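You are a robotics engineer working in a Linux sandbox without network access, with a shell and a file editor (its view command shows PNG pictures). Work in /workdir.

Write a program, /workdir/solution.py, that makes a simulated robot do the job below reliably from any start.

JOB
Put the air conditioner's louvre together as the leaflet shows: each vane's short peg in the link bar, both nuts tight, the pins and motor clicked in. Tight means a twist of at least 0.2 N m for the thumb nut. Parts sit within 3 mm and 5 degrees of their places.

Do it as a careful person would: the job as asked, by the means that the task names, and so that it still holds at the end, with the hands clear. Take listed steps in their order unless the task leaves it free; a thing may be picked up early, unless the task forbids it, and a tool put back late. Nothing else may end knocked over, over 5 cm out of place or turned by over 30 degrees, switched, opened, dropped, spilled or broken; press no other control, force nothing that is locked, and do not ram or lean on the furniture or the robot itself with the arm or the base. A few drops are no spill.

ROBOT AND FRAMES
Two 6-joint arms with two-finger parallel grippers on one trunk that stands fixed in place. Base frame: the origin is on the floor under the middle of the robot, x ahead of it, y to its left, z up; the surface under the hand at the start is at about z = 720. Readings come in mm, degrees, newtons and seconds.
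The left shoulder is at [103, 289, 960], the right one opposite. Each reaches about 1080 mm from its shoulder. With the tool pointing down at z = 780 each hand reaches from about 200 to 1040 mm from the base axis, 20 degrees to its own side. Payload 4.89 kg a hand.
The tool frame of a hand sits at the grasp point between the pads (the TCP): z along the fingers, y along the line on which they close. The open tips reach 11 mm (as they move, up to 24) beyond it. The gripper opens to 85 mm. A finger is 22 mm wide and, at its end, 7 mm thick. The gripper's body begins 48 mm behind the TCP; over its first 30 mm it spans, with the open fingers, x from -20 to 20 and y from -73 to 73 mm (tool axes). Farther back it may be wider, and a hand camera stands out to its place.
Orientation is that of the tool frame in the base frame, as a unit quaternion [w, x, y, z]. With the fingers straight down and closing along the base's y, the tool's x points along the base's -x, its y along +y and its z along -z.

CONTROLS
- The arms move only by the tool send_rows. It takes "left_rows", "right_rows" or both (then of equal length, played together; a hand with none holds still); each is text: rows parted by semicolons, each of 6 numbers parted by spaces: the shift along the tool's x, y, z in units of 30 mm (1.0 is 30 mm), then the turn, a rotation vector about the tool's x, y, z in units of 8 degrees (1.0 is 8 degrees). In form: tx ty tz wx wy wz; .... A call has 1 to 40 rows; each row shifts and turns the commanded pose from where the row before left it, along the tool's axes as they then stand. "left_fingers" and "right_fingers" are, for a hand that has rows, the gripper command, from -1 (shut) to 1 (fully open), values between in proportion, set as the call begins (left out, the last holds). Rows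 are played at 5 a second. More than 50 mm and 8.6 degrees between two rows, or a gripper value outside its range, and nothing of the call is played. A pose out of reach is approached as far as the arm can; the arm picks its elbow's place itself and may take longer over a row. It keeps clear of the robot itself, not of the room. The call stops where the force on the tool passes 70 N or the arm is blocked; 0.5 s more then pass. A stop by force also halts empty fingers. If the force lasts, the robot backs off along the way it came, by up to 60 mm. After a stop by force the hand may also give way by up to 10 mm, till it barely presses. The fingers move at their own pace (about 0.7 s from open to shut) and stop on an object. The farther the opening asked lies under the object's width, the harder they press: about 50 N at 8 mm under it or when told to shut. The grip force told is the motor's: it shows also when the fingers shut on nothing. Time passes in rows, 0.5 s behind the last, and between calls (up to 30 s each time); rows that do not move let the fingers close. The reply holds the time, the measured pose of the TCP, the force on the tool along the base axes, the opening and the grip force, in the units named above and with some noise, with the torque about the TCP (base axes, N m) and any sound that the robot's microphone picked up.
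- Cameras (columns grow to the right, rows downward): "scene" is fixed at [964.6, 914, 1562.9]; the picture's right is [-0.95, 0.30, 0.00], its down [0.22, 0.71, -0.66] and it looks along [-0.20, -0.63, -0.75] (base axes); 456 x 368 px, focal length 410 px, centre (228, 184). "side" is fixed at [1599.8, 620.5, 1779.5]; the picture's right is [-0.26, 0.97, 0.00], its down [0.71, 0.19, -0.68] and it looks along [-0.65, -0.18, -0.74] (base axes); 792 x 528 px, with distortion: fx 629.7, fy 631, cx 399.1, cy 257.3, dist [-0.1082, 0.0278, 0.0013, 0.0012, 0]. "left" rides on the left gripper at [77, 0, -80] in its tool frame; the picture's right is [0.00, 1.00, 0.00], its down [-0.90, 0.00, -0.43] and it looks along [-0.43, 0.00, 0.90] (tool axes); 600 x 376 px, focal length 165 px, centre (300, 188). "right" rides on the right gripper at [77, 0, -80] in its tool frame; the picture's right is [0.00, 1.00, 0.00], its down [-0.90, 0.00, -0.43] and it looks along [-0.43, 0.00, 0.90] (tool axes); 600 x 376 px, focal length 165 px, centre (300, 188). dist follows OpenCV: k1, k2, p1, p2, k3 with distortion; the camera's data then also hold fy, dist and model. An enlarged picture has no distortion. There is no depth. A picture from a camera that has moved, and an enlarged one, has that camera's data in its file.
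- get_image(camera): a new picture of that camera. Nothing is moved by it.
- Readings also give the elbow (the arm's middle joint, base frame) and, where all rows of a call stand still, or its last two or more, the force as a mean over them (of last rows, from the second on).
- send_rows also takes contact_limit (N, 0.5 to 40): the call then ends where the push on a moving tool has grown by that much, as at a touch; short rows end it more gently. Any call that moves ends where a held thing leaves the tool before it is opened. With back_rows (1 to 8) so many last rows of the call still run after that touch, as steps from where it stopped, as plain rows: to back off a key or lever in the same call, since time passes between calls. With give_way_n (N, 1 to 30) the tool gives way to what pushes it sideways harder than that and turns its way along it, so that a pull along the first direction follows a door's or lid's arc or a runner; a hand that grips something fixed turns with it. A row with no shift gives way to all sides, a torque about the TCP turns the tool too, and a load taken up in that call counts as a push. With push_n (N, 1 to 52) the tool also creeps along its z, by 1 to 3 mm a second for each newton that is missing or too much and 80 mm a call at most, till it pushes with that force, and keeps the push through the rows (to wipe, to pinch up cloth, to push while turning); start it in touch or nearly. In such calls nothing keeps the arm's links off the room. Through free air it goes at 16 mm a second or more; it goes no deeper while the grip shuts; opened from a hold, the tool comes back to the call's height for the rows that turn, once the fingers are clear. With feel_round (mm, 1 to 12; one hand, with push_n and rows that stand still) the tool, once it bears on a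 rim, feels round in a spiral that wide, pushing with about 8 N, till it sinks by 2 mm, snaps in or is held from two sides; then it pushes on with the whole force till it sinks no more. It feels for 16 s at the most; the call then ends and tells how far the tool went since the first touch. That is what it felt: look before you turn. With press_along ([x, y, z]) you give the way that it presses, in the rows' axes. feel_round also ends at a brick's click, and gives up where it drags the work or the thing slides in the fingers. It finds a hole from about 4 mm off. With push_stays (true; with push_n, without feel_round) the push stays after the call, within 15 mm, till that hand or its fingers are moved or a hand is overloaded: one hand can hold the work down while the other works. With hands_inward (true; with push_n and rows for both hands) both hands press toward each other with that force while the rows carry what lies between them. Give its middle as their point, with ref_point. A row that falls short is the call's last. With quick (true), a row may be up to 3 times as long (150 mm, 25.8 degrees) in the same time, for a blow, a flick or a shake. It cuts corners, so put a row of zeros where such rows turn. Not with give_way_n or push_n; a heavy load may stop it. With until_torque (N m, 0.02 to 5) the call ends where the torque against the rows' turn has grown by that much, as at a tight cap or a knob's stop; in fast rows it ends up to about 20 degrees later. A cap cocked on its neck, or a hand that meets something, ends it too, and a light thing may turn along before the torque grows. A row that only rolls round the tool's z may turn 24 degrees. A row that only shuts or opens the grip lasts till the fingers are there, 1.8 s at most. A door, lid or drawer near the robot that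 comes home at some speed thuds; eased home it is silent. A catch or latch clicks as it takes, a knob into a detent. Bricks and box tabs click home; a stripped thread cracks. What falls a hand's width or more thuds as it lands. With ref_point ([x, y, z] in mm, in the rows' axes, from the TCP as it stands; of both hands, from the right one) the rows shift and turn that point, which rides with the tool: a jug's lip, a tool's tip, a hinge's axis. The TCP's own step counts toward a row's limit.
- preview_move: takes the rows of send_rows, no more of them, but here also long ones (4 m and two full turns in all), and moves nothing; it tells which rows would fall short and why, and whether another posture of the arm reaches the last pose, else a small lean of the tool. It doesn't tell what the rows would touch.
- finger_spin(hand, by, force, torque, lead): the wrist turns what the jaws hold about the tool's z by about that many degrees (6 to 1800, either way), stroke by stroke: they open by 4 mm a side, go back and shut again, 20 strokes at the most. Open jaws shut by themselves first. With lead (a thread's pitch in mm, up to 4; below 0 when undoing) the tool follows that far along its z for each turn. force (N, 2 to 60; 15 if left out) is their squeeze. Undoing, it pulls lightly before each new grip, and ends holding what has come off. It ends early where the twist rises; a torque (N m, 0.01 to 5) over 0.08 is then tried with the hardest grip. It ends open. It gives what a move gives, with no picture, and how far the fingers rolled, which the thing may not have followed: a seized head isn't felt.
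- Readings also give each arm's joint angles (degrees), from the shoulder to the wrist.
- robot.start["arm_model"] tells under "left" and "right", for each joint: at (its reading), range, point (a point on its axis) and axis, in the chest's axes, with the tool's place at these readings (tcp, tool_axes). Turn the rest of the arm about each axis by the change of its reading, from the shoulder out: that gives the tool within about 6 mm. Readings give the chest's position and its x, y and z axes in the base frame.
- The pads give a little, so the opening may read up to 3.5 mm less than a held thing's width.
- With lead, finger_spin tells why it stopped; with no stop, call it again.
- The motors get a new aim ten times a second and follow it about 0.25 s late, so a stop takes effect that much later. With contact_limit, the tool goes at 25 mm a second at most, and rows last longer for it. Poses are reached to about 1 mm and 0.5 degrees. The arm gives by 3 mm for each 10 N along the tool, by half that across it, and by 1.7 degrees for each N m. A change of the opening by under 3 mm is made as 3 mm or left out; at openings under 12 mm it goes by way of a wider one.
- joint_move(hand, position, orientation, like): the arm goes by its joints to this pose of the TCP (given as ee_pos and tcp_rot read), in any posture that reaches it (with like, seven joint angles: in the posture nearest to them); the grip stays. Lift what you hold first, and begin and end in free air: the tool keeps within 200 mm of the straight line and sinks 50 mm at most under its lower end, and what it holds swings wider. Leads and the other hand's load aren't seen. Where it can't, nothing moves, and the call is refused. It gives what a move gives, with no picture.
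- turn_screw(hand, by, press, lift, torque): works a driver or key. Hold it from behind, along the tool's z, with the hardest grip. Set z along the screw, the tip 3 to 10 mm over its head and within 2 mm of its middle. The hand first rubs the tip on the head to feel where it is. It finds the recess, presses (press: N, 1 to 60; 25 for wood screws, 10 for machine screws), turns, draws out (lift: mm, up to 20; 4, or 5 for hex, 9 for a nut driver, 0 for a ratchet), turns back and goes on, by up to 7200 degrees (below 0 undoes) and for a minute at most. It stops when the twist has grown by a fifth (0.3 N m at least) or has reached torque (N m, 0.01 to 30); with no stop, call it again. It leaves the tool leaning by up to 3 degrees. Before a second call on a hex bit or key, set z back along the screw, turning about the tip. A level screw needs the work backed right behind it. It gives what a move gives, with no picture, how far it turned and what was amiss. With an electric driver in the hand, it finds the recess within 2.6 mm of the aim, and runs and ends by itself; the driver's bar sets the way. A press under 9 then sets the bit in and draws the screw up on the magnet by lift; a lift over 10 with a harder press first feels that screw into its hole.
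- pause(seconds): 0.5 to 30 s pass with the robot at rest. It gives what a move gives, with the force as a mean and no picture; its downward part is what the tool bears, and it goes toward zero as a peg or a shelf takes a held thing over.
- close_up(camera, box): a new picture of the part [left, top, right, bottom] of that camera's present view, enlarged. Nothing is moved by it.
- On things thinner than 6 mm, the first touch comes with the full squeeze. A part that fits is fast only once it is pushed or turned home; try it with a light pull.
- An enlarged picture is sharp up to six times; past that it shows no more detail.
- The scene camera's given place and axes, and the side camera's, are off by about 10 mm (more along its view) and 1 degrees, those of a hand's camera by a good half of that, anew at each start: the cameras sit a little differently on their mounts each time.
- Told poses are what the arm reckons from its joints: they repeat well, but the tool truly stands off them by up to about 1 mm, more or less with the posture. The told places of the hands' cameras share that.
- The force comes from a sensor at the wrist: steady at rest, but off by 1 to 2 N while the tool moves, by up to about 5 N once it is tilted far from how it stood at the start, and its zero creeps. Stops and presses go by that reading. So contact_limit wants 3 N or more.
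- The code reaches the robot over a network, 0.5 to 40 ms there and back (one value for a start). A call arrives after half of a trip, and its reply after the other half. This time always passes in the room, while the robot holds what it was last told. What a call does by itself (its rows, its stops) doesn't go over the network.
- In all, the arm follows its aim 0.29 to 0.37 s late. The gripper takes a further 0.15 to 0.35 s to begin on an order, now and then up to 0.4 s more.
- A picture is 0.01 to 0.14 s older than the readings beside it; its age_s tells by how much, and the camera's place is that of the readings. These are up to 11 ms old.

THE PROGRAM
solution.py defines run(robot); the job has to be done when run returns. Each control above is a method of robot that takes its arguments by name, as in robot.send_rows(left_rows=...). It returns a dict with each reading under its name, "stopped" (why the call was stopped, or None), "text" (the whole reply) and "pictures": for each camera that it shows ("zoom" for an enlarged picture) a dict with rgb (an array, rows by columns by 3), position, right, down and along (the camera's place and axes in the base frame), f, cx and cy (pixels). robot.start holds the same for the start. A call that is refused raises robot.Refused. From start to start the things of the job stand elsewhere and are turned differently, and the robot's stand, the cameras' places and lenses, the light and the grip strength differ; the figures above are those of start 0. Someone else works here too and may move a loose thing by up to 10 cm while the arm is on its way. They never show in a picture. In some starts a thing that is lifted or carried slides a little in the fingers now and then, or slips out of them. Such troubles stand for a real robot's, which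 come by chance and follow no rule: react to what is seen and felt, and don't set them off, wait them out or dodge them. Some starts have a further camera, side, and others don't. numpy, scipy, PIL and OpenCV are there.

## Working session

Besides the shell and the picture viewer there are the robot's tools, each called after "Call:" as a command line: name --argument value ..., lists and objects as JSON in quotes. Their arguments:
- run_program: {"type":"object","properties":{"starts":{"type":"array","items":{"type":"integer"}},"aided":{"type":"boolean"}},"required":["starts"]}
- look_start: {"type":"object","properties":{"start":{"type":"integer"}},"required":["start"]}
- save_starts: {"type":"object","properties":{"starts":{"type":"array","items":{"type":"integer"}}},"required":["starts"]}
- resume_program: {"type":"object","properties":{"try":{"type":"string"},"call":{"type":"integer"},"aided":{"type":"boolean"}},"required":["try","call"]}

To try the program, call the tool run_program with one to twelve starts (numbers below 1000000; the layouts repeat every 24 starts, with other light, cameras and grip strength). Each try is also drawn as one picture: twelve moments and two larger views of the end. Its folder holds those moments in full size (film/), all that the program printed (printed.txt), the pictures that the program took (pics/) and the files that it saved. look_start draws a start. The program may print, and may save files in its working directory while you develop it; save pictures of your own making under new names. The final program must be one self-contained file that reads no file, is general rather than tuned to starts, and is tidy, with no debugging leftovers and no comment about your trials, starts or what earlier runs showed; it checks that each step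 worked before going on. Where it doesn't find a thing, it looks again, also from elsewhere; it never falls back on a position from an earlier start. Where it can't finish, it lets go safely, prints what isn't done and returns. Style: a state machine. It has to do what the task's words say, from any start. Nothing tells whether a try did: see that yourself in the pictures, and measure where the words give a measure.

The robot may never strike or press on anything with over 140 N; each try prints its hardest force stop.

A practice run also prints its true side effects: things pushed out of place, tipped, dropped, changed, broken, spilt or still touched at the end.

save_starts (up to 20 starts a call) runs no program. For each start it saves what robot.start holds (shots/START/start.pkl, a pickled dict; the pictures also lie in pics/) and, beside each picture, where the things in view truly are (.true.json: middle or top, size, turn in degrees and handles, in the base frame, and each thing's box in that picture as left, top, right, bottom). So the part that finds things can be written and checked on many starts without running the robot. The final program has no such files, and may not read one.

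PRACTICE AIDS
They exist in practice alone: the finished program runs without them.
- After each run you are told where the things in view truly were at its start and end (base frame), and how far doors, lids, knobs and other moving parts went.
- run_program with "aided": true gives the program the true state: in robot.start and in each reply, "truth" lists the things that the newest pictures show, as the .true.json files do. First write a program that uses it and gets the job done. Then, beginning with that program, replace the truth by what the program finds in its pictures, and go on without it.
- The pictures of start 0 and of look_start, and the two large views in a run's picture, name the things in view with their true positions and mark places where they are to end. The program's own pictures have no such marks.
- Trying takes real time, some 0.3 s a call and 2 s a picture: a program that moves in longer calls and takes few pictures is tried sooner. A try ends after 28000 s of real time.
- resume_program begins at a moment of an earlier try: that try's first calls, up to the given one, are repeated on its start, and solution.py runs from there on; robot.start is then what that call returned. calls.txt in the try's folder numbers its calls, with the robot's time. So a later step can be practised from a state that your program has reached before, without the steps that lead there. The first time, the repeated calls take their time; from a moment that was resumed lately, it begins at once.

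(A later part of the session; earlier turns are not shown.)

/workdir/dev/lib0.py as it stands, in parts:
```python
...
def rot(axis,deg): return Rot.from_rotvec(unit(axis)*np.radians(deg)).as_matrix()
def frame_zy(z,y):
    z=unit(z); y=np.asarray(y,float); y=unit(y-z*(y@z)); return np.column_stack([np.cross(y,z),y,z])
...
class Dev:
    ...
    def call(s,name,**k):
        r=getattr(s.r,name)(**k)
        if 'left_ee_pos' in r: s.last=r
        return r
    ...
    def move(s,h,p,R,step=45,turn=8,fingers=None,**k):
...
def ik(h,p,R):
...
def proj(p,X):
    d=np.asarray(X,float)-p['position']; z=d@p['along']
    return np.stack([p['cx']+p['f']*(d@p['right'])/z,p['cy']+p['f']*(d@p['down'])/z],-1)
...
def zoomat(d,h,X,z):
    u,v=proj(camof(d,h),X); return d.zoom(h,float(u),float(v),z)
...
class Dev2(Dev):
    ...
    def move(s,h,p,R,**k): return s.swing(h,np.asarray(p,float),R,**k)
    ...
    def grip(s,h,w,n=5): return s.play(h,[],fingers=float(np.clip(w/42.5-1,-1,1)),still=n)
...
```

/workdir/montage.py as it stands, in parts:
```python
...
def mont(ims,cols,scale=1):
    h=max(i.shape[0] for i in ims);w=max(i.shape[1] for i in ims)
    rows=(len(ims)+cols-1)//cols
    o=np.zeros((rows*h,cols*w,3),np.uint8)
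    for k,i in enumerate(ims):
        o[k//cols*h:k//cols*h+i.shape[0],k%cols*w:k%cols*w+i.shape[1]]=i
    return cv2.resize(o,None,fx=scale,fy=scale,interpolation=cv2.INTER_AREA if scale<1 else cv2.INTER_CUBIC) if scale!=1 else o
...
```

View /workdir/v/a.png

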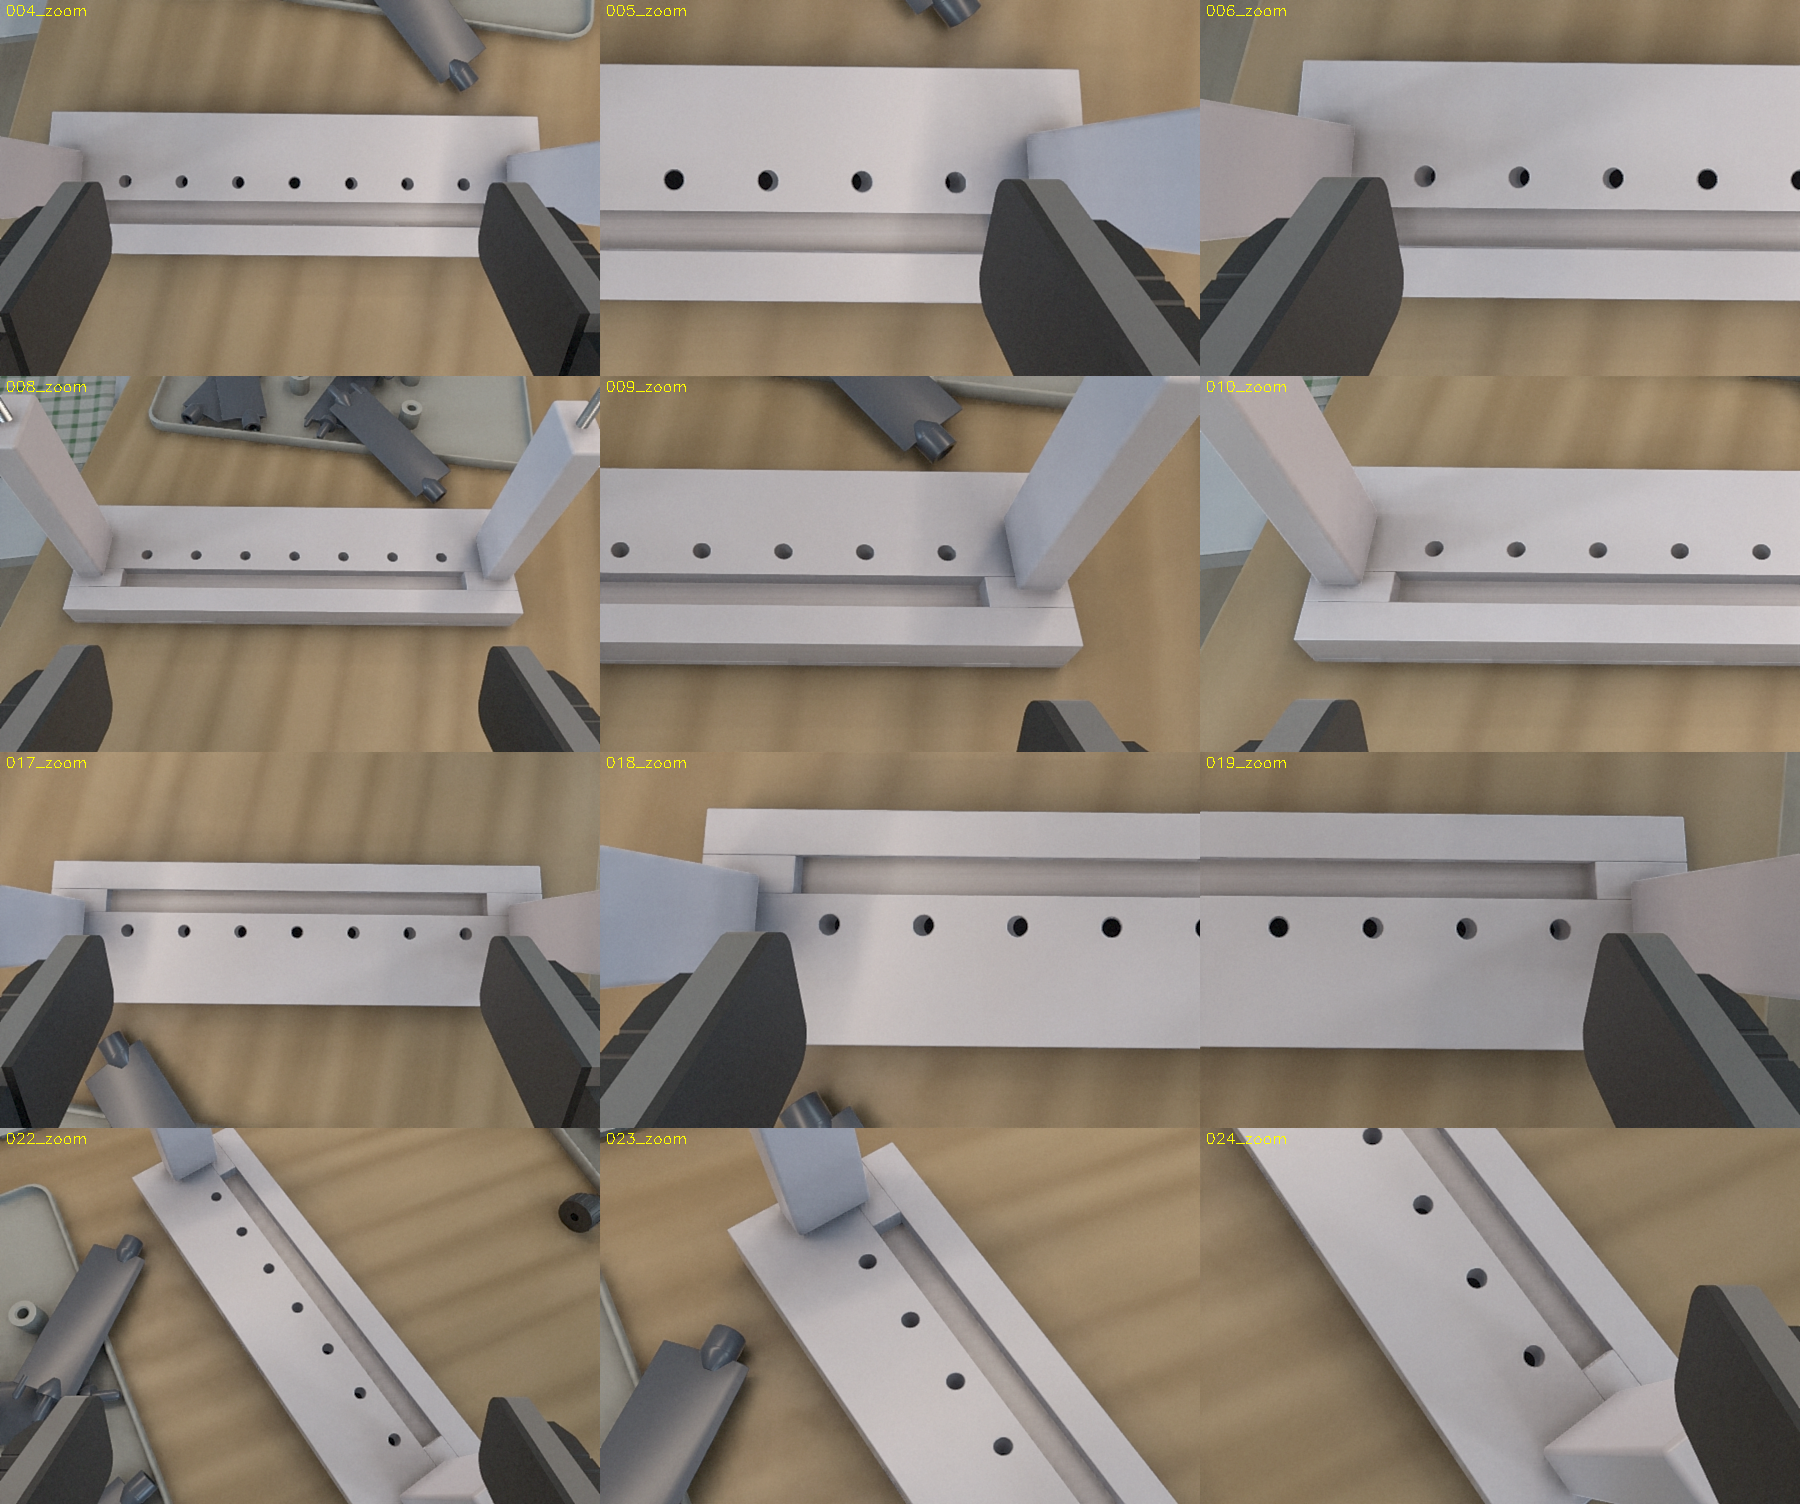

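```bash
cd /workdir; mkdir -p src; cat > src/10_geometry.py <<'E'


# ---------------------------------------------------------------- geometry

EX, EY, EZ = np.eye(3)


def unit(v):
    v = np.asarray(v, float)
    return v / np.maximum(np.linalg.norm(v, axis=-1, keepdims=True), 1e-12)


def turn(axis, degrees):
    return Rotation.from_rotvec(unit(axis) * np.radians(degrees)).as_matrix()


def heading(degrees):
    return np.array([np.cos(np.radians(degrees)), np.sin(np.radians(degrees)), 0.0])


def bearing(v):
    return float(np.degrees(np.arctan2(v[1], v[0])))


def angle_between(a, b):
    return float(np.degrees(np.arccos(np.clip(unit(a) @ unit(b), -1, 1))))


def axes_from(z, y):
    """The rotation whose z axis is z and whose y axis is as near to y as can be."""
    z = unit(z)
    x = np.cross(y, z)
    if np.linalg.norm(x) < 1e-6:
        x = np.cross(np.roll(z, 1) + EX, z)
    x = unit(x)
    return np.column_stack([x, np.cross(z, x), z])


class Pose:
    """A rigid transform: position p in mm and rotation matrix R."""

    def __init__(self, p=(0, 0, 0), R=None):
        self.p = np.array(p, float)
        self.R = np.eye(3) if R is None else np.array(R, float)

    x = property(lambda self: self.R[:, 0])
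    y = property(lambda self: self.R[:, 1])
    z = property(lambda self: self.R[:, 2])

    def __matmul__(self, other):
        return Pose(self(other.p), self.R @ other.R)

    def __call__(self, points):
        return np.asarray(points, float) @ self.R.T + self.p

    def local(self, points):
        return (np.asarray(points, float) - self.p) @ self.R

    def inverse(self):
        return Pose(-self.p @ self.R, self.R.T)

    def shifted(self, by):
        return Pose(self.p + by, self.R)

    def nudged(self, twist):
        """Shifted and turned along its own axes (mm, radians)."""
        return self @ Pose(twist[:3], Rotation.from_rotvec(twist[3:]).as_matrix())

    def twist_to(self, other):
        step = self.inverse() @ other
        return np.r_[step.p, Rotation.from_matrix(step.R).as_rotvec()]

    def gap_to(self, other):
        """Distance in mm and angle in degrees."""
        twist = self.twist_to(other)
        return np.linalg.norm(twist[:3]), np.degrees(np.linalg.norm(twist[3:]))

    def toward(self, other, share):
        return self.nudged(self.twist_to(other) * share)


def pointing_down(position, camera_bearing):
    """A tool pose with the fingers straight down and the camera toward that bearing."""
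    return Pose(position, axes_from(-EZ, heading(camera_bearing - 90)))
E
cat > src/20_shape.py <<'E'


# ---------------------------------------------------------------- shapes

def spread(a, b, step):
    """Shares from 0 to 1 that sample the way from a to b about every step."""
    count = max(1, int(round(np.linalg.norm(np.subtract(b, a)) / step)))
    return (np.arange(count) + 0.5) / count


class Shape:
    """A rigid thing as edges that a camera can see and as solids that hide and obstruct.

    An edge sample has a place, a direction, the normals of its two faces and a shade:
    the direction toward its darker side where that is known, else zero."""

    def __init__(self):
        self.edges = np.zeros((0, 5, 3))
        self.rounds = np.zeros((0, 6))      # centre x, y, z, radius, slope, side
        self.boxes = np.zeros((0, 2, 3))    # middle, half size
        self.rods = np.zeros((0, 5))        # middle x, y, z, radius, half length

    def add_edges(self, *columns):
        columns = np.broadcast_arrays(*(np.asarray(c, float) for c in columns))
        self.edges = np.concatenate([self.edges, np.stack(columns, 1)])

    def line(self, a, b, face, other_face, step, shade=(0, 0, 0)):
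        a, b = np.array(a, float), np.array(b, float)
        places = a + np.outer(spread(a, b, step), b - a)
        self.add_edges(places, unit(b - a), face, other_face, shade)

    def ring(self, centre, radius, up, count=24, hole=False):
        """The rim of a flat face that looks along up * z, or of a hole in that face."""
        angles = (np.arange(count) + 0.5) * 2 * np.pi / count
        out = np.column_stack([np.cos(angles), np.sin(angles), 0 * angles])
        self.add_edges(np.add(centre, radius * out), np.cross(EZ, out), up * EZ,
                       up * EZ if hole else out, -out * hole)

    def solid(self, low, high):
        low, high = np.array(low, float), np.array(high, float)
        self.boxes = np.concatenate([self.boxes, [[(low + high) / 2, (high - low) / 2]]])

    def block(self, low, high, step, bottom=True):
        self.solid(low, high)
        ends = np.array([low, high], float)
        for along in range(3):
            i, j = (along + 1) % 3, (along + 2) % 3
            for side_i, side_j in itertools.product((0, 1), repeat=2):
                a, b = ends.copy()
                a[i] = b[i] = ends[side_i, i]
                a[j] = b[j] = ends[side_j, j]
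                if bottom or b[2] > ends[0, 2]:
                    self.line(a, b, np.eye(3)[i] * (2 * side_i - 1), np.eye(3)[j] * (2 * side_j - 1), step)

    def lathe(self, profile, step, at=(0, 0), solid=True):
        """A turned surface round the z axis through at; the profile is pairs of z and radius."""
        for (z0, r0), (z1, r1) in zip(profile, profile[1:]):
            for share, side in itertools.product(spread([z0, r0], [z1, r1], step), (-1, 1)):
                row = [*at, z0 + share * (z1 - z0), r0 + share * (r1 - r0), (r1 - r0) / (z1 - z0), side]
                self.rounds = np.vstack([self.rounds, row])
            if solid:
                self.rods = np.vstack([self.rods, [*at, (z0 + z1) / 2, min(r0, r1), abs(z1 - z0) / 2]])

    def outline(self, eye):
        """Places, directions and shades of all samples, and which of them face the eye."""
        places, directions, face, other_face, shades = self.edges.transpose(1, 0, 2)
        sight = unit(eye - places)
        facing = np.maximum((sight * face).sum(1), (sight * other_face).sum(1)) > 0.08
        centres, (radii, slopes, sides) = self.rounds[:, :3], self.rounds[:, 3:].T
        to_eye = eye - centres
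        cosine = (radii + slopes * to_eye[:, 2]) / np.maximum(np.hypot(to_eye[:, 0], to_eye[:, 1]), 1e-6)
        angles = np.arctan2(to_eye[:, 1], to_eye[:, 0]) + sides * np.arccos(np.clip(cosine, -1, 1))
        out = np.column_stack([np.cos(angles), np.sin(angles), 0 * angles])
        return (np.vstack([places, centres + radii[:, None] * out]),
                np.vstack([directions, unit(EZ + slopes[:, None] * out)]),
                np.vstack([shades, 0 * out]),
                np.r_[facing, np.abs(cosine) < 0.95])

    def hides(self, eye, points, swell):
        """Which points lie behind the solids, when these are grown by swell mm."""
        rays = points - eye
        rays = np.where(np.abs(rays) < 1e-9, 1e-9, rays)[:, None]
        middle, half = self.boxes[:, 0] - eye, np.maximum(self.boxes[:, 1] + swell, 0)
        a, b = (middle - half) / rays, (middle + half) / rays
        enter, leave = np.minimum(a, b).max(2), np.maximum(a, b).min(2)
        hidden = (np.maximum(enter, 0) < np.minimum(leave, 1)).any(1)
        middle, radii, half = self.rods[:, :3] - eye, self.rods[:, 3] + swell, self.rods[:, 4] + swell
        a, b = (middle[:, 2] - half) / rays[..., 2], (middle[:, 2] + half) / rays[..., 2]
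        flat = (rays[..., :2] ** 2).sum(2)
        nearest = (rays[..., :2] * middle[:, :2]).sum(2) / flat
        chord = np.sqrt(np.maximum(nearest ** 2 - ((middle[:, :2] ** 2).sum(1) - radii ** 2) / flat, 0))
        enter = np.maximum(np.minimum(a, b), nearest - chord)
        leave = np.minimum(np.maximum(a, b), nearest + chord)
        return hidden | (np.maximum(enter, 0) < np.minimum(leave, 1)).any(1)

    def distance(self, points):
        """Signed distance from each point to the nearest solid."""
        points = points[:, None]
        in_box = np.abs(points - self.boxes[:, 0]) - self.boxes[:, 1]
        to_rod = points - self.rods[:, :3]
        in_rod = np.stack([np.hypot(to_rod[..., 0], to_rod[..., 1]), np.abs(to_rod[..., 2])], 2) - self.rods[:, 3:]
        each = [np.linalg.norm(np.maximum(d, 0), axis=2) + np.minimum(d.max(2), 0) for d in (in_box, in_rod)]
        return np.hstack(each).min(1)
E
cat > src/30_view.py <<'E'


# ---------------------------------------------------------------- pictures and edge fitting

class View:
    """A picture with its pinhole camera; the camera's axes are right, down and along."""

    def __init__(self, picture, camera, screens=()):
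        self.rgb = np.asarray(picture["rgb"], np.float32)
        self.camera = camera
        self.f = picture["f"]
        self.centre = np.array([picture["cx"], picture["cy"]]) - 0.5
        self.screens = list(screens)        # (shape, pose) of what may stand in the way
        self.smooth = cv2.GaussianBlur(np.log(self.rgb + 25), (0, 0), 0.7)

    def project(self, points):
        seen = self.camera.local(points)
        return self.centre + self.f * seen[..., :2] / np.maximum(seen[..., 2:], 1e-3)

    def rays(self, pixels):
        flat = (np.asarray(pixels, float) - self.centre) / self.f
        return np.concatenate([flat, np.ones_like(flat[..., :1])], -1) @ self.camera.R.T

    def on_level(self, pixels, z):
        rays = self.rays(pixels)
        return self.camera.p + rays * (z - self.camera.p[2]) / np.minimum(rays[..., 2:], -1e-3)

    def shows(self, points, border=3):
        pixels = self.project(points)
        size = np.array(self.rgb.shape[1::-1])
        seen = np.all((pixels > border) & (pixels < size - 1 - border), axis=1)
        for shape, pose in self.screens:
            seen[seen] = ~shape.hides(pose.local(self.camera.p), pose.local(points[seen]), 0.6)
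        return seen

    def outline(self, shape, pose):
        """The visible edge samples: places, the directions across them, and their shades (-1, 0, 1)."""
        eye = pose.local(self.camera.p)
        places, directions, shades, seen = shape.outline(eye)
        across = np.cross(directions, unit(places - eye))
        seen &= np.linalg.norm(across, axis=1) > 0.15
        seen[seen] = ~shape.hides(eye, places[seen], -0.25)
        seen[seen] = self.shows(pose(places[seen]))
        across = unit(across[seen])
        return pose(places[seen]), across @ pose.R.T, np.sign((across * shades[seen]).sum(1))

    def contrast_across(self, places, across, shades, reach):
        """Edge strength on a line across each sample, a pixel a step, and the mm that a step stands for."""
        pixels = self.project(places)
        normals = unit((across @ self.camera.R)[:, :2])
        per_pixel = 1 / ((self.project(places + across * 0.01) - pixels) * normals).sum(1) * 0.01
        half = int(np.clip(np.ceil(reach / np.median(per_pixel)), 2, 60))
        line = pixels[:, None] + np.arange(-half - 2, half + 3)[:, None] * normals[:, None]
        along = normals[:, None, ::-1] * [1, -1]
        colours = sum(cv2.remap(self.smooth, (line + side * along).astype(np.float32), None, cv2.INTER_LINEAR,
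                                borderMode=cv2.BORDER_REPLICATE) for side in (-1.2, 0, 1.2)) / 3
        slopes = (colours[:, 2:] - colours[:, :-2]) / 2
        strength = np.sqrt((slopes ** 2).mean(2))
        strength[shades[:, None] * slopes.sum(2) > 0] = 0
        return strength, per_pixel

    def match(self, shape, pose, reach):
        """For each visible sample the edge that it most likely belongs to, within reach mm.

        Rows hold the place, the direction across, the offset along it in mm, the mm a pixel
        and how clear the edge is (0 to 1)."""
        places, across, shades = self.outline(shape, pose)
        if len(places) == 0:
            return np.zeros((0, 9))
        strength, per_pixel = self.contrast_across(places, across, shades, reach)
        before, peak, after = strength[:, :-2], strength[:, 1:-1], strength[:, 2:]
        half = peak.shape[1] // 2
        steps = np.arange(-half, half + 1)
        appeal = np.sqrt(peak) * ((peak >= before) & (peak > after)) * np.exp(-(steps / half) ** 2)
        rows, best = np.arange(len(places)), appeal.argmax(1)
        before, peak, after = before[rows, best], peak[rows, best], after[rows, best]
        fraction = np.clip((after - before) / np.maximum(4 * peak - 2 * (before + after), 1e-9), -0.5, 0.5)
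        clear = np.clip((peak - FAINT_EDGE) / (CLEAR_EDGE - FAINT_EDGE), 0, 1) * (appeal[rows, best] > 0)
        return np.column_stack([places, across, (steps[best] + fraction) * per_pixel, per_pixel, clear])


def twist_slopes(matches, pose):
    """How far each matched sample moves across its edge for a twist of the pose."""
    places, across = pose.local(matches[:, :3]), matches[:, 3:6] @ pose.R
    return np.hstack([across, np.cross(places, across)])


def robust_step(slopes, matches, reach, pull, stiffness):
    """Least squares that disregards stray matches and is drawn toward pull; gives step and information."""
    offsets, per_pixel, clear = matches[:, 6:].T
    step = np.zeros(slopes.shape[1])
    for tolerance in (1.0, 0.6, 0.4, 0.3):
        scale = np.maximum(reach * tolerance, per_pixel * 0.8)
        weights = clear / (1 + ((offsets - slopes @ step) / scale) ** 2) ** 2 / (per_pixel ** 2 + 0.04)
        information = slopes.T @ (slopes * weights[:, None]) + stiffness
        step = np.linalg.solve(information, slopes.T @ (weights * offsets) + stiffness @ pull)
    return step, information


def support(matches, tolerance=0.35):
    """The share of the samples that have an edge right where they are."""
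    if len(matches) < 12:
        return 0.0
    offsets, per_pixel, clear = matches[:, 6:].T
    return float(np.mean(np.sqrt(clear) * (np.abs(offsets) < tolerance + 0.8 * per_pixel)))


def fit(shape, start, views, reaches, slack):
    """The pose near start at which the shape's edges lie on those of the views, and its support.

    The slack tells how far start may be off: mm along and degrees about the shape's own axes."""
    stiffness = np.diag(1 / np.r_[slack[:3], np.radians(slack[3:])] ** 2)
    pose = start
    for reach in reaches:
        matches = np.vstack([view.match(shape, pose, reach) for view in views])
        step, _ = robust_step(twist_slopes(matches, pose), matches, reach, pose.twist_to(start), stiffness)
        pose = pose.nudged(step)
    return pose, support(np.vstack([view.match(shape, pose, 0.5) for view in views]))
E
cat > dev/base.py <<'E'
import itertools,pickle,sys,glob,time,numpy as np,cv2
from scipy.spatial.transform import Rotation
np.set_printoptions(precision=2,suppress=True,linewidth=170)
FAINT_EDGE,CLEAR_EDGE=0.008,0.04
for f in ('10_geometry','20_shape','30_view'): exec(open(f'/workdir/src/{f}.py').read())
def told(p):
    U,_,Vt=np.linalg.svd(np.column_stack([p['right'],p['down'],p['along']])); return Pose(p['position'],U@Vt)
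def draw(v,items,scale=2,g=0.7):
    im=(255*(v.rgb[:,:,::-1]/255.)**g).astype(np.uint8); im=cv2.resize(im,None,fx=scale,fy=scale,interpolation=cv2.INTER_CUBIC)
    for shape,pose in items:
        m=v.match(shape,pose,0.5)
        for r in m:
            u=(v.project(r[:3])+0.5)*scale-0.5
            ok=r[8]>0.1 and abs(r[6])<0.35+0.8*r[7]
            cv2.circle(im,tuple(int(x) for x in np.round(u*8)),8,(0,255,0) if ok else (0,0,255),-1,cv2.LINE_AA,3)
    return im
sys.path.insert(0,'/workdir'); from montage import mont
def joint_fit(make,par,free,poses,obs,cal,reaches,fitcal=True,pose_slack=None,perview=0):
    """obs: list of (view, hand, told pose, [object keys]); make(par)->dict of shapes"""
    hands=sorted(cal); keys=sorted(poses); nf=len(free)
    pv=[np.zeros(6) for _ in obs]
    N=nf+6*len(hands)+6*len(keys)+(6*len(obs) if perview else 0)
    for reach in reaches:
        S=make(par); Sd=[make({**par,k:par[k]+0.01}) for k in free]
        JJ=[];MM=[]
        for oi,(v,h,t,ks) in enumerate(obs):
            v.camera=(t@cal[h]).nudged(pv[oi])
            for k in ks:
                sh=S[k.split('#')[0]]; m=v.match(sh,poses[k],reach)
                if not len(m): continue
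                J=np.zeros((len(m),N)); eye=poses[k].local(v.camera.p)
                P0=sh.outline(eye)[0]; idx=np.linalg.norm(poses[k].local(m[:,:3])[:,None]-P0,axis=2).argmin(1)
                for i,sd in enumerate(Sd):
                    P1=sd[k.split('#')[0]].outline(eye)[0]
                    if len(P1)==len(P0): J[:,i]=(((P1-P0)[idx]@poses[k].R.T)*m[:,3:6]).sum(1)/0.01
                o=nf+6*hands.index(h); J[:,o:o+6]=-twist_slopes(m,v.camera)
                if perview: o=nf+6*len(hands)+6*len(keys)+6*oi; J[:,o:o+6]=-twist_slopes(m,v.camera)
                o=nf+6*len(hands)+6*keys.index(k); J[:,o:o+6]=twist_slopes(m,poses[k])
                JJ.append(J);MM.append(m)
        J=np.vstack(JJ);M=np.vstack(MM)
        sg=[1.0]*nf+([10]*3+[.03]*3 if fitcal else [1e-4]*3+[1e-7]*3)*len(hands)+(pose_slack or [10]*3+[.1]*3)*len(keys)
        pull=np.zeros(N)
        if perview: sg+=[perview*.1]*3*len(obs)*2; sg=np.array(sg); sg[N-6*len(obs):]=np.tile([perview*.1]*3+[perview*1e-4]*3,len(obs)); pull[N-6*len(obs):]=-np.concatenate(pv)
        st,info=robust_step(J,M,reach,pull,np.diag(1/np.array(sg)**2))
        par={**par,**{k:par[k]+st[i] for i,k in enumerate(free)}}
        for i,h in enumerate(hands): cal[h]=cal[h].nudged(st[nf+6*i:nf+6*i+6])
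        for i,k in enumerate(keys): poses[k]=poses[k].nudged(st[nf+6*len(hands)+6*i:][:6])
        if perview:
            for i in range(len(obs)): pv[i]=pv[i]+st[nf+6*len(hands)+6*len(keys)+6*i:][:6]
    print('support',support(M),'mad',np.median(np.abs(M[M[:,8]>.5,6])))
    sd=np.sqrt(np.diag(np.linalg.inv(info)))
    print({k:'%.2f+-%.2f'%(par[k],sd[i]) for i,k in enumerate(free)})
    for h in hands: tw=Pose().twist_to(cal[h]); print(h,tw[:3],np.degrees(tw[3:]))
    for k in keys: print(k,poses[k].p,Rotation.from_matrix(poses[k].R).as_euler('ZYX',degrees=True))
    if perview:
        for i in range(len(obs)): print(obs[i][1],pv[i][:3],np.degrees(pv[i][3:]))
    return par
E
cat > dev/cal1.py <<'E'
exec(open('/workdir/dev/base.py').read())
D=pickle.load(open('/workdir/runs/006_start0/cal0.pkl','rb'))
def make(p):
    f=Shape(); H=p['H']
    f.block([-p['L'],-p['W1'],-H],[p['L'],p['W2'],0],9.1,bottom=True)
    for i in range(-3,4): f.ring([i*p['pitch'],0,0],p['hole'],1,16,hole=True)
    a,b,c=p['c0'],p['c1'],p['cL']
    f.line([-c,a,0],[c,a,0],EZ,EZ,9.1,EY); f.line([-c,b,0],[c,b,0],EZ,EZ,9.1,-EY)
    for s in(-1,1):
        f.line([s*c,a,0],[s*c,b,0],EZ,EZ,3.1,-s*EX)
        f.solid([s*137-10,-15,0],[s*137+10,15,130])
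    r=Shape(); r.block([-p['rL'],-p['rW'],-p['rH']],[p['rL'],p['rW'],0],9.1)
    for i in range(-3,4): r.ring([i*p['rpitch'],0,0],p['rhole'],1,16,hole=True)
    for s in(-1,1): r.ring([s*p['rstud'],0,0],p['rshole'],1,16,hole=True)
    return dict(frame=f,rail=r)
par=dict(H=20,L=150,W1=42,W2=42,pitch=34,hole=3.5,c0=10,c1=24,cL=116,rL=148,rW=17,rH=10,rpitch=34,rhole=3.3,rstud=137,rshole=3.7)
obs=[]
for d in D:
    t=told(d['pic']); obs.append((View(d['pic'],t),d['h'],t,[d['tag']]))
poses=dict(frame=Pose([768,241,740],turn(EZ,145)),rail=Pose([569,25,746],turn(EZ,-45)))
cal=dict(left=Pose(),right=Pose())
par=joint_fit(make,par,[],poses,obs,cal,[8,8,6,6,4,4,3,3])
par=joint_fit(make,par,list(par),poses,obs,cal,[3,3,2,2,1.5,1,1,.7,.7,.5,.5])
pickle.dump(({h:(c.p,c.R) for h,c in cal.items()},par),open('/workdir/dev/cal_start0.pkl','wb'))
par=joint_fit(make,par,list(par),poses,obs,cal,[1,.7,.5,.5,.5],perview=1)
S=make(par)
cv2.imwrite('/workdir/v/a.png',mont([draw(o[0],[(S[o[3][0]],poses[o[3][0]])],1.5) for o in [obs[i] for i in (3,13,21,30)]],2))
E
python3 dev/cal1.py
```

```text
support 0.8089344753966557 mad 0.2975173692675365
{}
left [-0.5   5.3   3.24] [ 0.19  0.46 -0.51]
right [-1.15 -0.22  7.33] [-0.51  0.74  0.1 ]
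frame [766.44 241.11 743.08] [144.9   -0.09  -0.39]
rail [568.81  25.   745.23] [-44.81   0.1    0.02]
support 0.9096354303972528 mad 0.12704757327166813
{'H': '20.88+-0.18', 'L': '149.84+-0.10', 'W1': '41.93+-0.04', 'W2': '41.91+-0.04', 'pitch': '33.97+-0.02', 'hole': '3.58+-0.02', 'c0': '10.96+-0.04', 'c1': '25.04+-0.04', 'cL': '115.77+-0.09', 'rL': '146.80+-0.17', 'rW': '17.09+-0.03', 'rH': '9.95+-0.17', 'rpitch': '33.66+-0.03', 'rhole': '2.62+-0.02', 'rstud': '135.58+-0.14', 'rshole': '3.23+-0.05'}
left [-0.59  5.12  3.67] [ 0.15  0.46 -0.54]
right [-1.02  0.85  9.63] [-0.36  0.73  0.16]
frame [766.58 241.31 742.79] [144.92  -0.08   0.03]
rail [569.37  24.57 745.16] [-44.87   0.13  -0.04]
support 0.9297043044705032 mad 0.08958138323425555
{'H': '20.84+-0.18', 'L': '149.53+-0.13', 'W1': '41.87+-0.05', 'W2': '41.87+-0.04', 'pitch': '33.92+-0.03', 'hole': '3.60+-0.01', 'c0': '10.95+-0.04', 'c1': '25.02+-0.04', 'cL': '115.61+-0.11', 'rL': '146.96+-0.21', 'rW': '17.09+-0.03', 'rH': '9.94+-0.16', 'rpitch': '33.69+-0.04', 'rhole': '2.63+-0.02', 'rstud': '135.74+-0.18', 'rshole': '3.24+-0.05'}
left [-0.89  5.43  4.03] [ 0.19  0.52 -0.53]
right [-0.73  0.39  9.58] [-0.44  0.67  0.12]
frame [766.53 241.32 742.77] [144.9   -0.05   0.03]
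rail [569.23  24.67 744.97] [-44.82   0.09   0.17]
left [ 0.01 -0.01  0.01] [ 0.  0. -0.]
left [-0.01 -0.01 -0.01] [ 0. -0. -0.]
left [0.03 0.01 0.  ] [-0.  0. -0.]
left [ 0.14 -0.04 -0.02] [0. 0. 0.]
left [ 0.21 -0.04 -0.03] [0. 0. 0.]
left [ 0.16 -0.04  0.01] [0. 0. 0.]
left [-0.13 -0.01 -0.02] [ 0. -0.  0.]
left [-0.15  0.03 -0.04] [-0. -0.  0.]
left [-0.13  0.01 -0.01] [-0. -0.  0.]
left [ 0.12 -0.01  0.03] [0. 0. 0.]
left [ 0.16 -0.06  0.05] [ 0.  0. -0.]
left [ 0.04 -0.04  0.01] [0. 0. 0.]
left [ 0.09  0.02 -0.01] [-0.  0.  0.]
left [0.08 0.03 0.  ] [-0.  0.  0.]
left [ 0.03  0.08 -0.02] [-0.  0.  0.]
left [-0.11  0.03  0.02] [-0. -0. -0.]
left [-0.19  0.03  0.02] [-0. -0. -0.]
left [-0.17 -0.04  0.01] [ 0. -0. -0.]
left [-0.01 -0.07  0.04] [ 0. -0. -0.]
left [-0.06 -0.   -0.01] [ 0. -0. -0.]
left [-0.04 -0.02  0.01] [ 0. -0.  0.]
left [ 0.06 -0.14  0.  ] [ 0.  0. -0.]
left [ 0.12  0.07 -0.02] [-0.  0. -0.]
left [-0.12  0.05 -0.  ] [-0. -0.  0.]
left [-0.06  0.06  0.05] [-0. -0.  0.]
left [ 0.03  0.27 -0.06] [-0.  0. -0.]
left [ 0.08 -0.09 -0.01] [0. 0. 0.]
left [-0.16 -0.07 -0.01] [ 0. -0. -0.]
right [-0.13  0.14 -0.02] [-0. -0. -0.]
right [-0.25 -0.05  0.  ] [ 0. -0.  0.]
right [0.11 0.01 0.01] [-0.  0. -0.]
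right [ 0.11 -0.19  0.  ] [ 0.  0. -0.]
right [ 0.06 -0.05  0.01] [ 0.  0. -0.]
right [-0.08  0.21 -0.  ] [-0. -0.  0.]
right [ 0.19 -0.08 -0.01] [ 0.  0. -0.]
```

View /workdir/v/a.png

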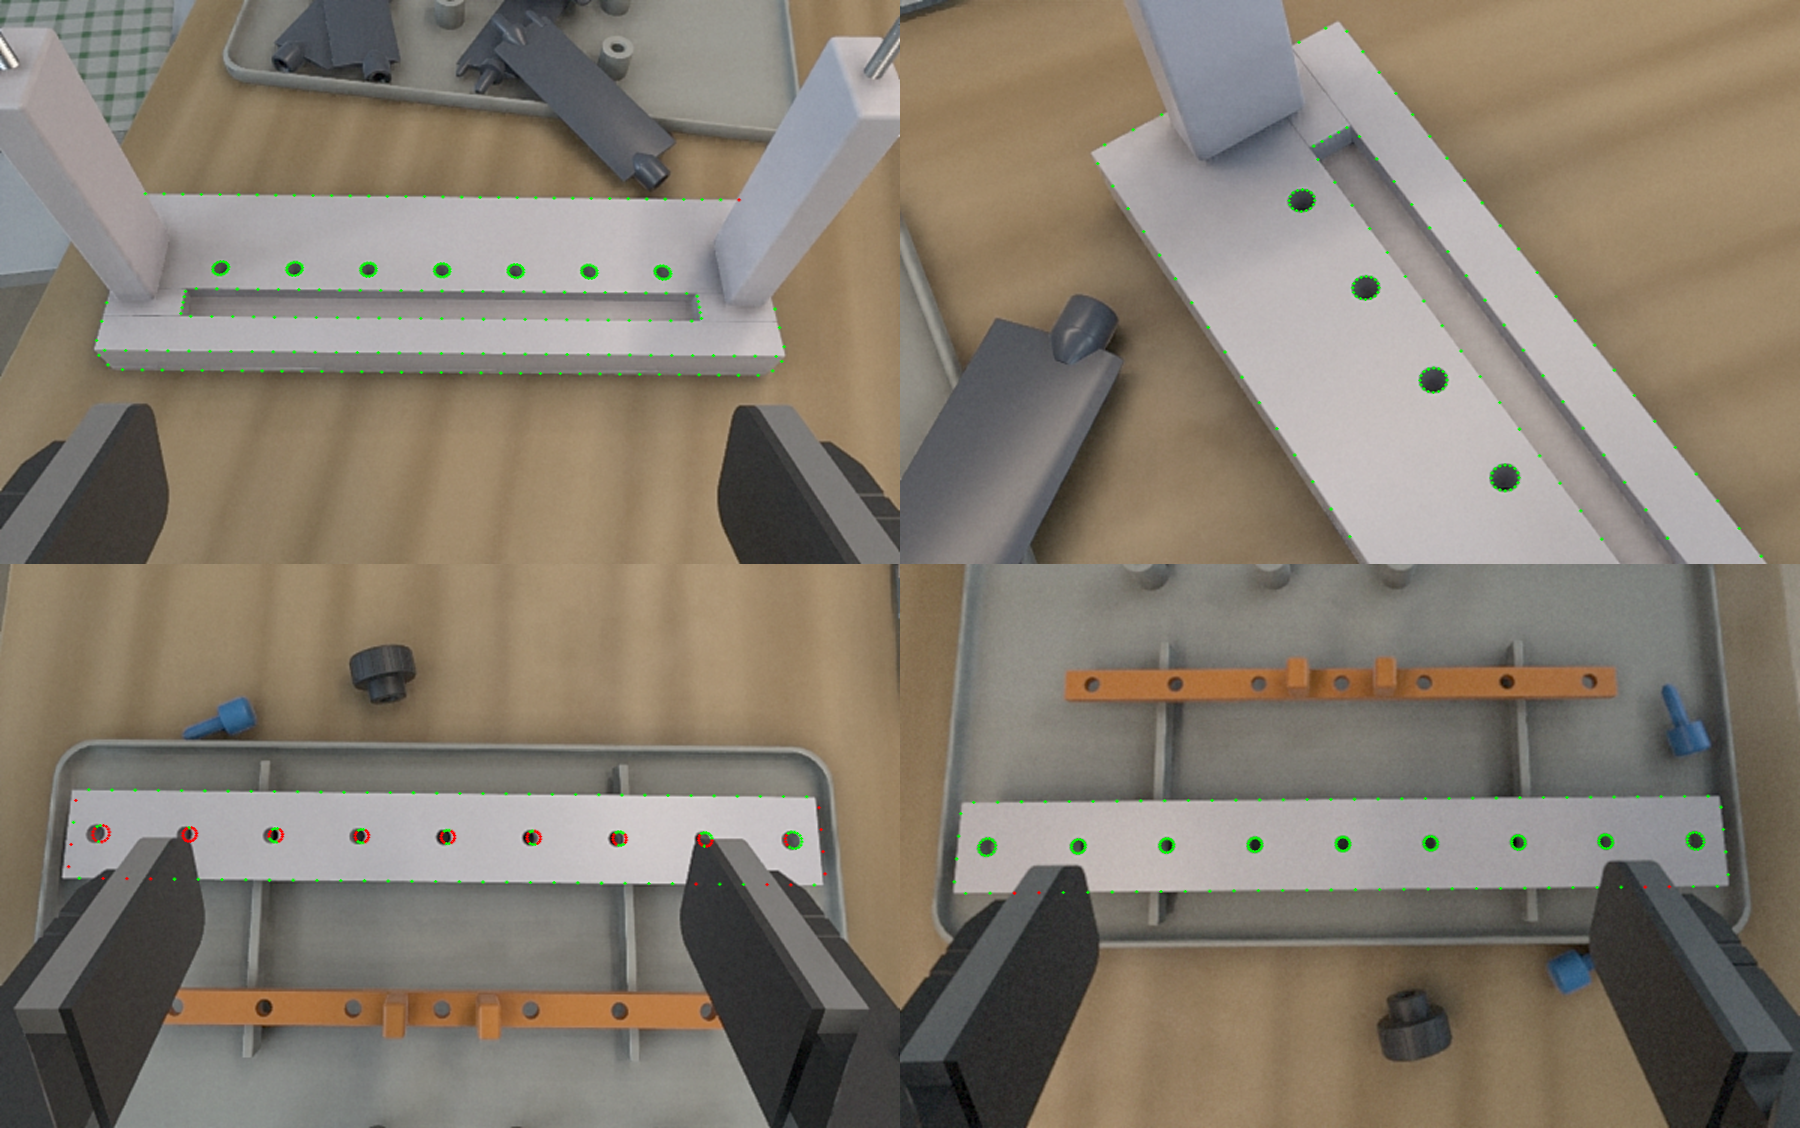

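```bash
cd /workdir; python3 - <<'E'
s=open('src/30_view.py').read()
s=s.replace("cv2.GaussianBlur(np.log(self.rgb + 25), (0, 0), 0.7)","cv2.GaussianBlur(self.rgb, (0, 0), 0.7)")
s=s.replace("strength = np.sqrt((slopes ** 2).mean(2))","strength = np.sqrt((slopes ** 2).mean(2)) / (colours.mean((1, 2))[:, None] + 25)")
open('src/30_view.py','w').write(s)
s=open('dev/cal1.py').read()
i=s.index("par=joint_fit(make,par,[]")
s=s[:i]+'''
par.update(c0=11,c1=25,rhole=2.7,rshole=3.3,H=22)
poses['frame'].p[2]=742
cal=dict(left=Pose().nudged(np.r_[-.8,5.4,4,np.radians([.2,.5,-.5])]),right=Pose().nudged(np.r_[-.8,0,8,np.radians([-.4,.7,.1])]))
S=make(par)
for v,h,t,ks in obs:
    v.camera=t@cal[h]; p,sup=fit(S[ks[0]],poses[ks[0]],[v],[6,4,3,2,1,1,.5,.5],[5,5,5,2,2,2]); print(h,ks,p.p,Rotation.from_matrix(p.R).as_euler('ZYX',degrees=True),'%.2f'%sup)
par=joint_fit(make,par,[k for k in par],poses,obs,cal,[3,3,2,2,1.5,1.5,1.5,1,1,1,1,.7,.7,.5,.5,.5,.5])
pickle.dump(({h:(c.p,c.R) for h,c in cal.items()},par),open('/workdir/dev/cal_start0.pkl','wb'))
'''
open('dev/cal1.py','w').write(s)
E
python3 dev/cal1.py
```

```text
left ['frame'] [766.52 241.42 742.01] [144.86  -0.14   0.23] 0.90
left ['frame'] [766.55 241.44 741.54] [144.85  -0.02   0.27] 0.92
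left ['frame'] [766.49 241.41 741.49] [144.85  -0.13  -0.33] 0.91
left ['frame'] [766.69 242.37 741.31] [144.89  -0.08  -0.2 ] 1.00
left ['frame'] [767.2 242.7 740.3] [144.76   0.19  -0.38] 1.00
left ['frame'] [766.78 242.93 740.38] [145.01  -0.34  -0.36] 1.00
left ['frame'] [766.62 241.41 741.7 ] [144.89  -0.19  -0.06] 1.00
left ['frame'] [766.68 241.37 741.2 ] [144.91  -0.23   0.14] 1.00
left ['frame'] [766.59 241.51 741.53] [144.91  -0.24  -0.04] 0.99
left ['frame'] [766.77 241.02 742.31] [144.91  -0.08  -0.2 ] 0.94
left ['frame'] [766.8  241.09 741.76] [144.9   -0.03   0.14] 0.96
left ['frame'] [766.81 241.1  742.09] [144.93  -0.19   0.01] 0.95
left ['frame'] [766.87 240.87 741.87] [144.89  -0.03   0.04] 1.00
left ['frame'] [766.78 240.73 741.36] [144.94   0.18   0.  ] 1.00
left ['frame'] [766.86 240.44 740.46] [144.87  -0.13   0.8 ] 0.99
left ['frame'] [766.88 240.86 742.18] [144.82  -0.02   0.13] 0.99
left ['frame'] [766.91 240.74 741.94] [144.82   0.03   0.14] 1.00
left ['frame'] [766.86 240.63 741.38] [144.8   -0.04  -0.13] 1.00
left ['frame'] [766.54 241.37 742.12] [144.84  -0.1   -0.05] 1.00
left ['frame'] [766.69 241.15 741.75] [144.85  -0.21   0.12] 0.99
left ['frame'] [766.35 241.27 742.05] [144.84   0.13  -0.57] 1.00
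left ['rail'] [567.94  25.76 743.91] [-44.87   0.12   0.11] 0.93
left ['rail'] [568.06  25.41 744.08] [-44.82   0.36   0.03] 1.00
left ['rail'] [568.53  25.07 744.4 ] [-44.82   0.11  -0.09] 0.93
left ['rail'] [568.55  24.45 744.41] [-44.8    0.14  -0.67] 1.00
left ['rail'] [568.55  24.95 744.12] [-44.83   0.21   1.2 ] 0.95
left ['rail'] [568.37  26.43 743.94] [-44.87   0.06   0.94] 1.00
left ['rail'] [568.15  25.28 745.31] [-44.99   0.35  -1.43] 1.00
right ['rail'] [569.81  24.81 744.49] [-44.84   0.02   0.06] 0.98
right ['rail'] [569.47  25.15 744.75] [-44.82  -0.05   0.11] 1.00
right ['rail'] [569.07  24.39 744.55] [-44.81   0.13   0.06] 0.98
right ['rail'] [569.52  24.54 744.15] [-44.81   0.08   1.28] 0.94
right ['rail'] [569.18  24.74 745.86] [-44.84  -0.16   0.07] 1.00
right ['rail'] [570.28  25.39 744.71] [-44.87  -0.05   1.05] 1.00
right ['rail'] [569.69  24.06 744.8 ] [-44.85   0.3   -0.75] 1.00
support 0.9069001622210522 mad 0.11394289621732404
{'H': '20.86+-0.18', 'L': '149.80+-0.10', 'W1': '41.87+-0.04', 'W2': '41.88+-0.04', 'pitch': '33.96+-0.02', 'hole': '3.68+-0.02', 'c0': '10.94+-0.04', 'c1': '25.08+-0.04', 'cL': '115.81+-0.09', 'rL': '146.71+-0.17', 'rW': '17.02+-0.03', 'rH': '9.94+-0.17', 'rpitch': '33.65+-0.03', 'rhole': '2.79+-0.02', 'rstud': '135.57+-0.13', 'rshole': '3.36+-0.05'}
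left [-0.65  5.11  3.66] [ 0.14  0.47 -0.54]
right [-1.01  0.86  9.64] [-0.36  0.73  0.17]
frame [766.57 241.31 742.8 ] [144.93  -0.07   0.03]
rail [569.38  24.58 745.14] [-44.88   0.13  -0.08]
```

```bash
cd /workdir; python3 - <<'E'
s=open('dev/cal1.py').read()
i=s.index("S=make(par)\nfor v")
s=s[:i]+'''
par.update(hole=3.7,rhole=2.8,rshole=3.4,H=21)
S=make(par)
from scipy.optimize import least_squares
MM=[]
for v,h,t,ks in obs:
    v.camera=t@cal[h]; p,sup=fit(S[ks[0]],poses[ks[0]],[v],[6,4,3,2,1,1,.5,.5,.5],[9,9,9,3,3,3])
    m=v.match(S[ks[0]],p,.5); m=m[(m[:,8]>.5)&(np.abs(m[:,6])<.4)]
    X=p.local(m[:,:3]); uv=v.project(m[:,:3]+m[:,3:6]*m[:,6:7]); n=unit((m[:,3:6]@v.camera.R)[:,:2])
    MM.append((X,uv,n,m[:,7]))
print('rms single',np.sqrt(np.mean(np.concatenate([((v.project(v.camera.p*0+fit(S[ks[0]],poses[ks[0]],[v],[6,4,3,2,1,1,.5,.5,.5],[9,9,9,3,3,3])[0](X))-uv)*n).sum(1)*pp for (v,h,t,ks),(X,uv,n,pp) in zip(obs,MM)])**2)))
def res(x,mode,show=False):
    out=[]
    for (v,h,t,ks),(X,uv,n,pp) in zip(obs,MM):
        i=0 if h=='left' else 1; k=0 if ks[0]=='frame' else 1+i
        c=t.nudged(x[6*i:6*i+6]*[1,1,1,.01,.01,.01]); P=poses[ks[0]].nudged(x[12+6*k:18+6*k]*[1,1,1,.01,.01,.01])
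        s=c.local(P(X)); f=v.f*(1+x[30+i]*.01*(mode&1)); cc=v.centre+x[32:34]*(mode>>1&1)
        r=((cc+f*s[:,:2]/s[:,2:]-uv)*n).sum(1)*pp; out.append(r)
        if show: print('%.2f'%r.std(),end=' ')
    return np.concatenate(out+[x*1e-3])
for mode in (0,1,2,3):
    r=least_squares(res,np.zeros(34),args=(mode,)); x=r.x
    print(mode,np.sqrt(np.mean(r.fun**2)),x[:3],x[3:6]*.573,x[6:9],x[9:12]*.573,x[30:])
    for k,nm in enumerate(('frame','rail','rail')):
        P=poses[nm].nudged(x[12+6*k:18+6*k]*[1,1,1,.01,.01,.01]); print('   ',P.p,Rotation.from_matrix(P.R).as_euler('ZYX',degrees=True))
    res(x,mode,True); print()
'''
open('dev/cal2.py','w').write(s)
E
python3 dev/cal2.py
```

```text
rms single 0.09849808717575373
0 0.21099084168299173 [-0.57  4.88  2.85] [ 0.12  0.48 -0.56] [-0.69  0.34  6.52] [-0.37  0.67  0.28] [0. 0. 0. 0.]
    [766.53 241.28 743.13] [144.93  -0.08   0.07]
    [568.24  25.3  745.28] [-44.77   0.13  -0.03]
    [569.45  24.58 745.83] [-44.99   0.12   0.73]
0.10 0.10 0.08 0.25 0.26 0.18 0.27 0.23 0.23 0.16 0.18 0.11 0.12 0.11 0.15 0.15 0.21 0.22 0.20 0.19 0.17 0.25 0.17 0.19 0.38 0.13 0.31 0.29 0.10 0.23 0.11 0.14 0.17 0.12 0.19 
1 0.210863882565315 [-0.57  4.86  2.97] [ 0.12  0.48 -0.56] [-0.71  0.2   7.5 ] [-0.41  0.68  0.28] [-0.04 -0.36  0.    0.  ]
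    [766.53 241.28 743.12] [144.94  -0.08   0.07]
    [568.24  25.3  745.27] [-44.77   0.13  -0.03]
    [569.45  24.58 745.81] [-45.     0.11   0.74]
0.10 0.11 0.08 0.25 0.26 0.19 0.27 0.23 0.23 0.16 0.18 0.11 0.12 0.11 0.14 0.15 0.21 0.22 0.20 0.19 0.17 0.25 0.17 0.19 0.38 0.13 0.31 0.29 0.10 0.23 0.11 0.14 0.17 0.11 0.19 
2 0.20777083828546483 [-0.89  4.77  2.85] [ 0.12  0.48 -0.58] [-0.82  0.3   6.52] [-0.36  0.64  0.25] [-0.   -0.   -0.47 -0.18]
    [766.53 241.29 743.11] [144.95  -0.07   0.08]
    [568.23  25.31 745.24] [-44.75   0.13  -0.02]
    [569.45  24.58 745.83] [-44.97   0.11   0.73]
0.11 0.09 0.08 0.22 0.29 0.21 0.29 0.19 0.18 0.16 0.21 0.12 0.11 0.13 0.16 0.17 0.18 0.18 0.22 0.16 0.13 0.23 0.17 0.18 0.36 0.12 0.28 0.33 0.10 0.24 0.11 0.14 0.17 0.11 0.20 
3 0.20758082518914603 [-0.89  4.72  3.25] [ 0.11  0.49 -0.58] [-0.84  0.17  7.4 ] [-0.39  0.64  0.25] [-0.13 -0.33 -0.47 -0.2 ]
    [766.53 241.29 743.1 ] [144.95  -0.07   0.08]
    [568.23  25.31 745.22] [-44.75   0.13  -0.02]
    [569.45  24.58 745.8 ] [-44.97   0.1    0.74]
0.11 0.09 0.08 0.22 0.28 0.21 0.30 0.19 0.18 0.16 0.21 0.12 0.11 0.13 0.16 0.17 0.18 0.18 0.22 0.16 0.13 0.24 0.18 0.18 0.36 0.12 0.28 0.33 0.10 0.24 0.11 0.14 0.17 0.11 0.20 
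```

```bash
cd /workdir; cat > dev/e4.py <<'E'
def run(robot):
    d=Dev2(robot); data=[]
    def rec(h,p,tag):
        data.append(dict(h=h,tag=tag,pic=p,pose={k:d.pose(k) for k in('left','right')},w={k:d.last[k+'_grip_width'] for k in('left','right')}))
    for h in('left','right'):
        for b in ([170,190,270,310],[330,190,430,310],[150,180,450,368]):
            rec(h,robot.close_up(camera=h,box=b)['pictures']['zoom'],'own')
    S=np.array([520,20,900.]); zl=unit([0,-1,-1]); zr=unit([0,1,-1])
    Rl=frame_zy(zl,[1,0,0]); Rr=frame_zy(zr,[1,0,0])
    print(Rl,Rr,ik('left',S,Rl),ik('right',S-zr*150,Rr))
    d.move('right',S-zr*200-Rr[:,0]*60-zl*30,Rr)
    d.move('left',S,Rl)
    for i in range(4):
        r=d.call('pause',seconds=0.5); print(d.pose('left')[0]-S,r['left_ft_force'])
    for roll in (0,90,180):
        R=Rl@rot([0,0,1],roll)
        print(roll,ik('left',S,R)); d.move('left',S,R); d.call('pause',seconds=1)
        for w in (85,39,14,0):
            r=d.grip('left',w,7); print(w,r['left_grip_width'],r['left_gripper_force'])
            if roll<180 and (roll==0 or w in(39,)):
                rec('right',zoomat(d,'right',S-zl*20,5),'other')
            if roll==0:
                rec('left',robot.close_up(camera='left',box=[200,185,400,310])['pictures']['zoom'],'own')
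        rec('right',zoomat(d,'right',S-zl*80,2.2),'other')
    pickle.dump(data,open('grip0.pkl','wb'))
E
cat dev/lib0.py dev/e4.py > solution.py
```

```text
(no output)
```

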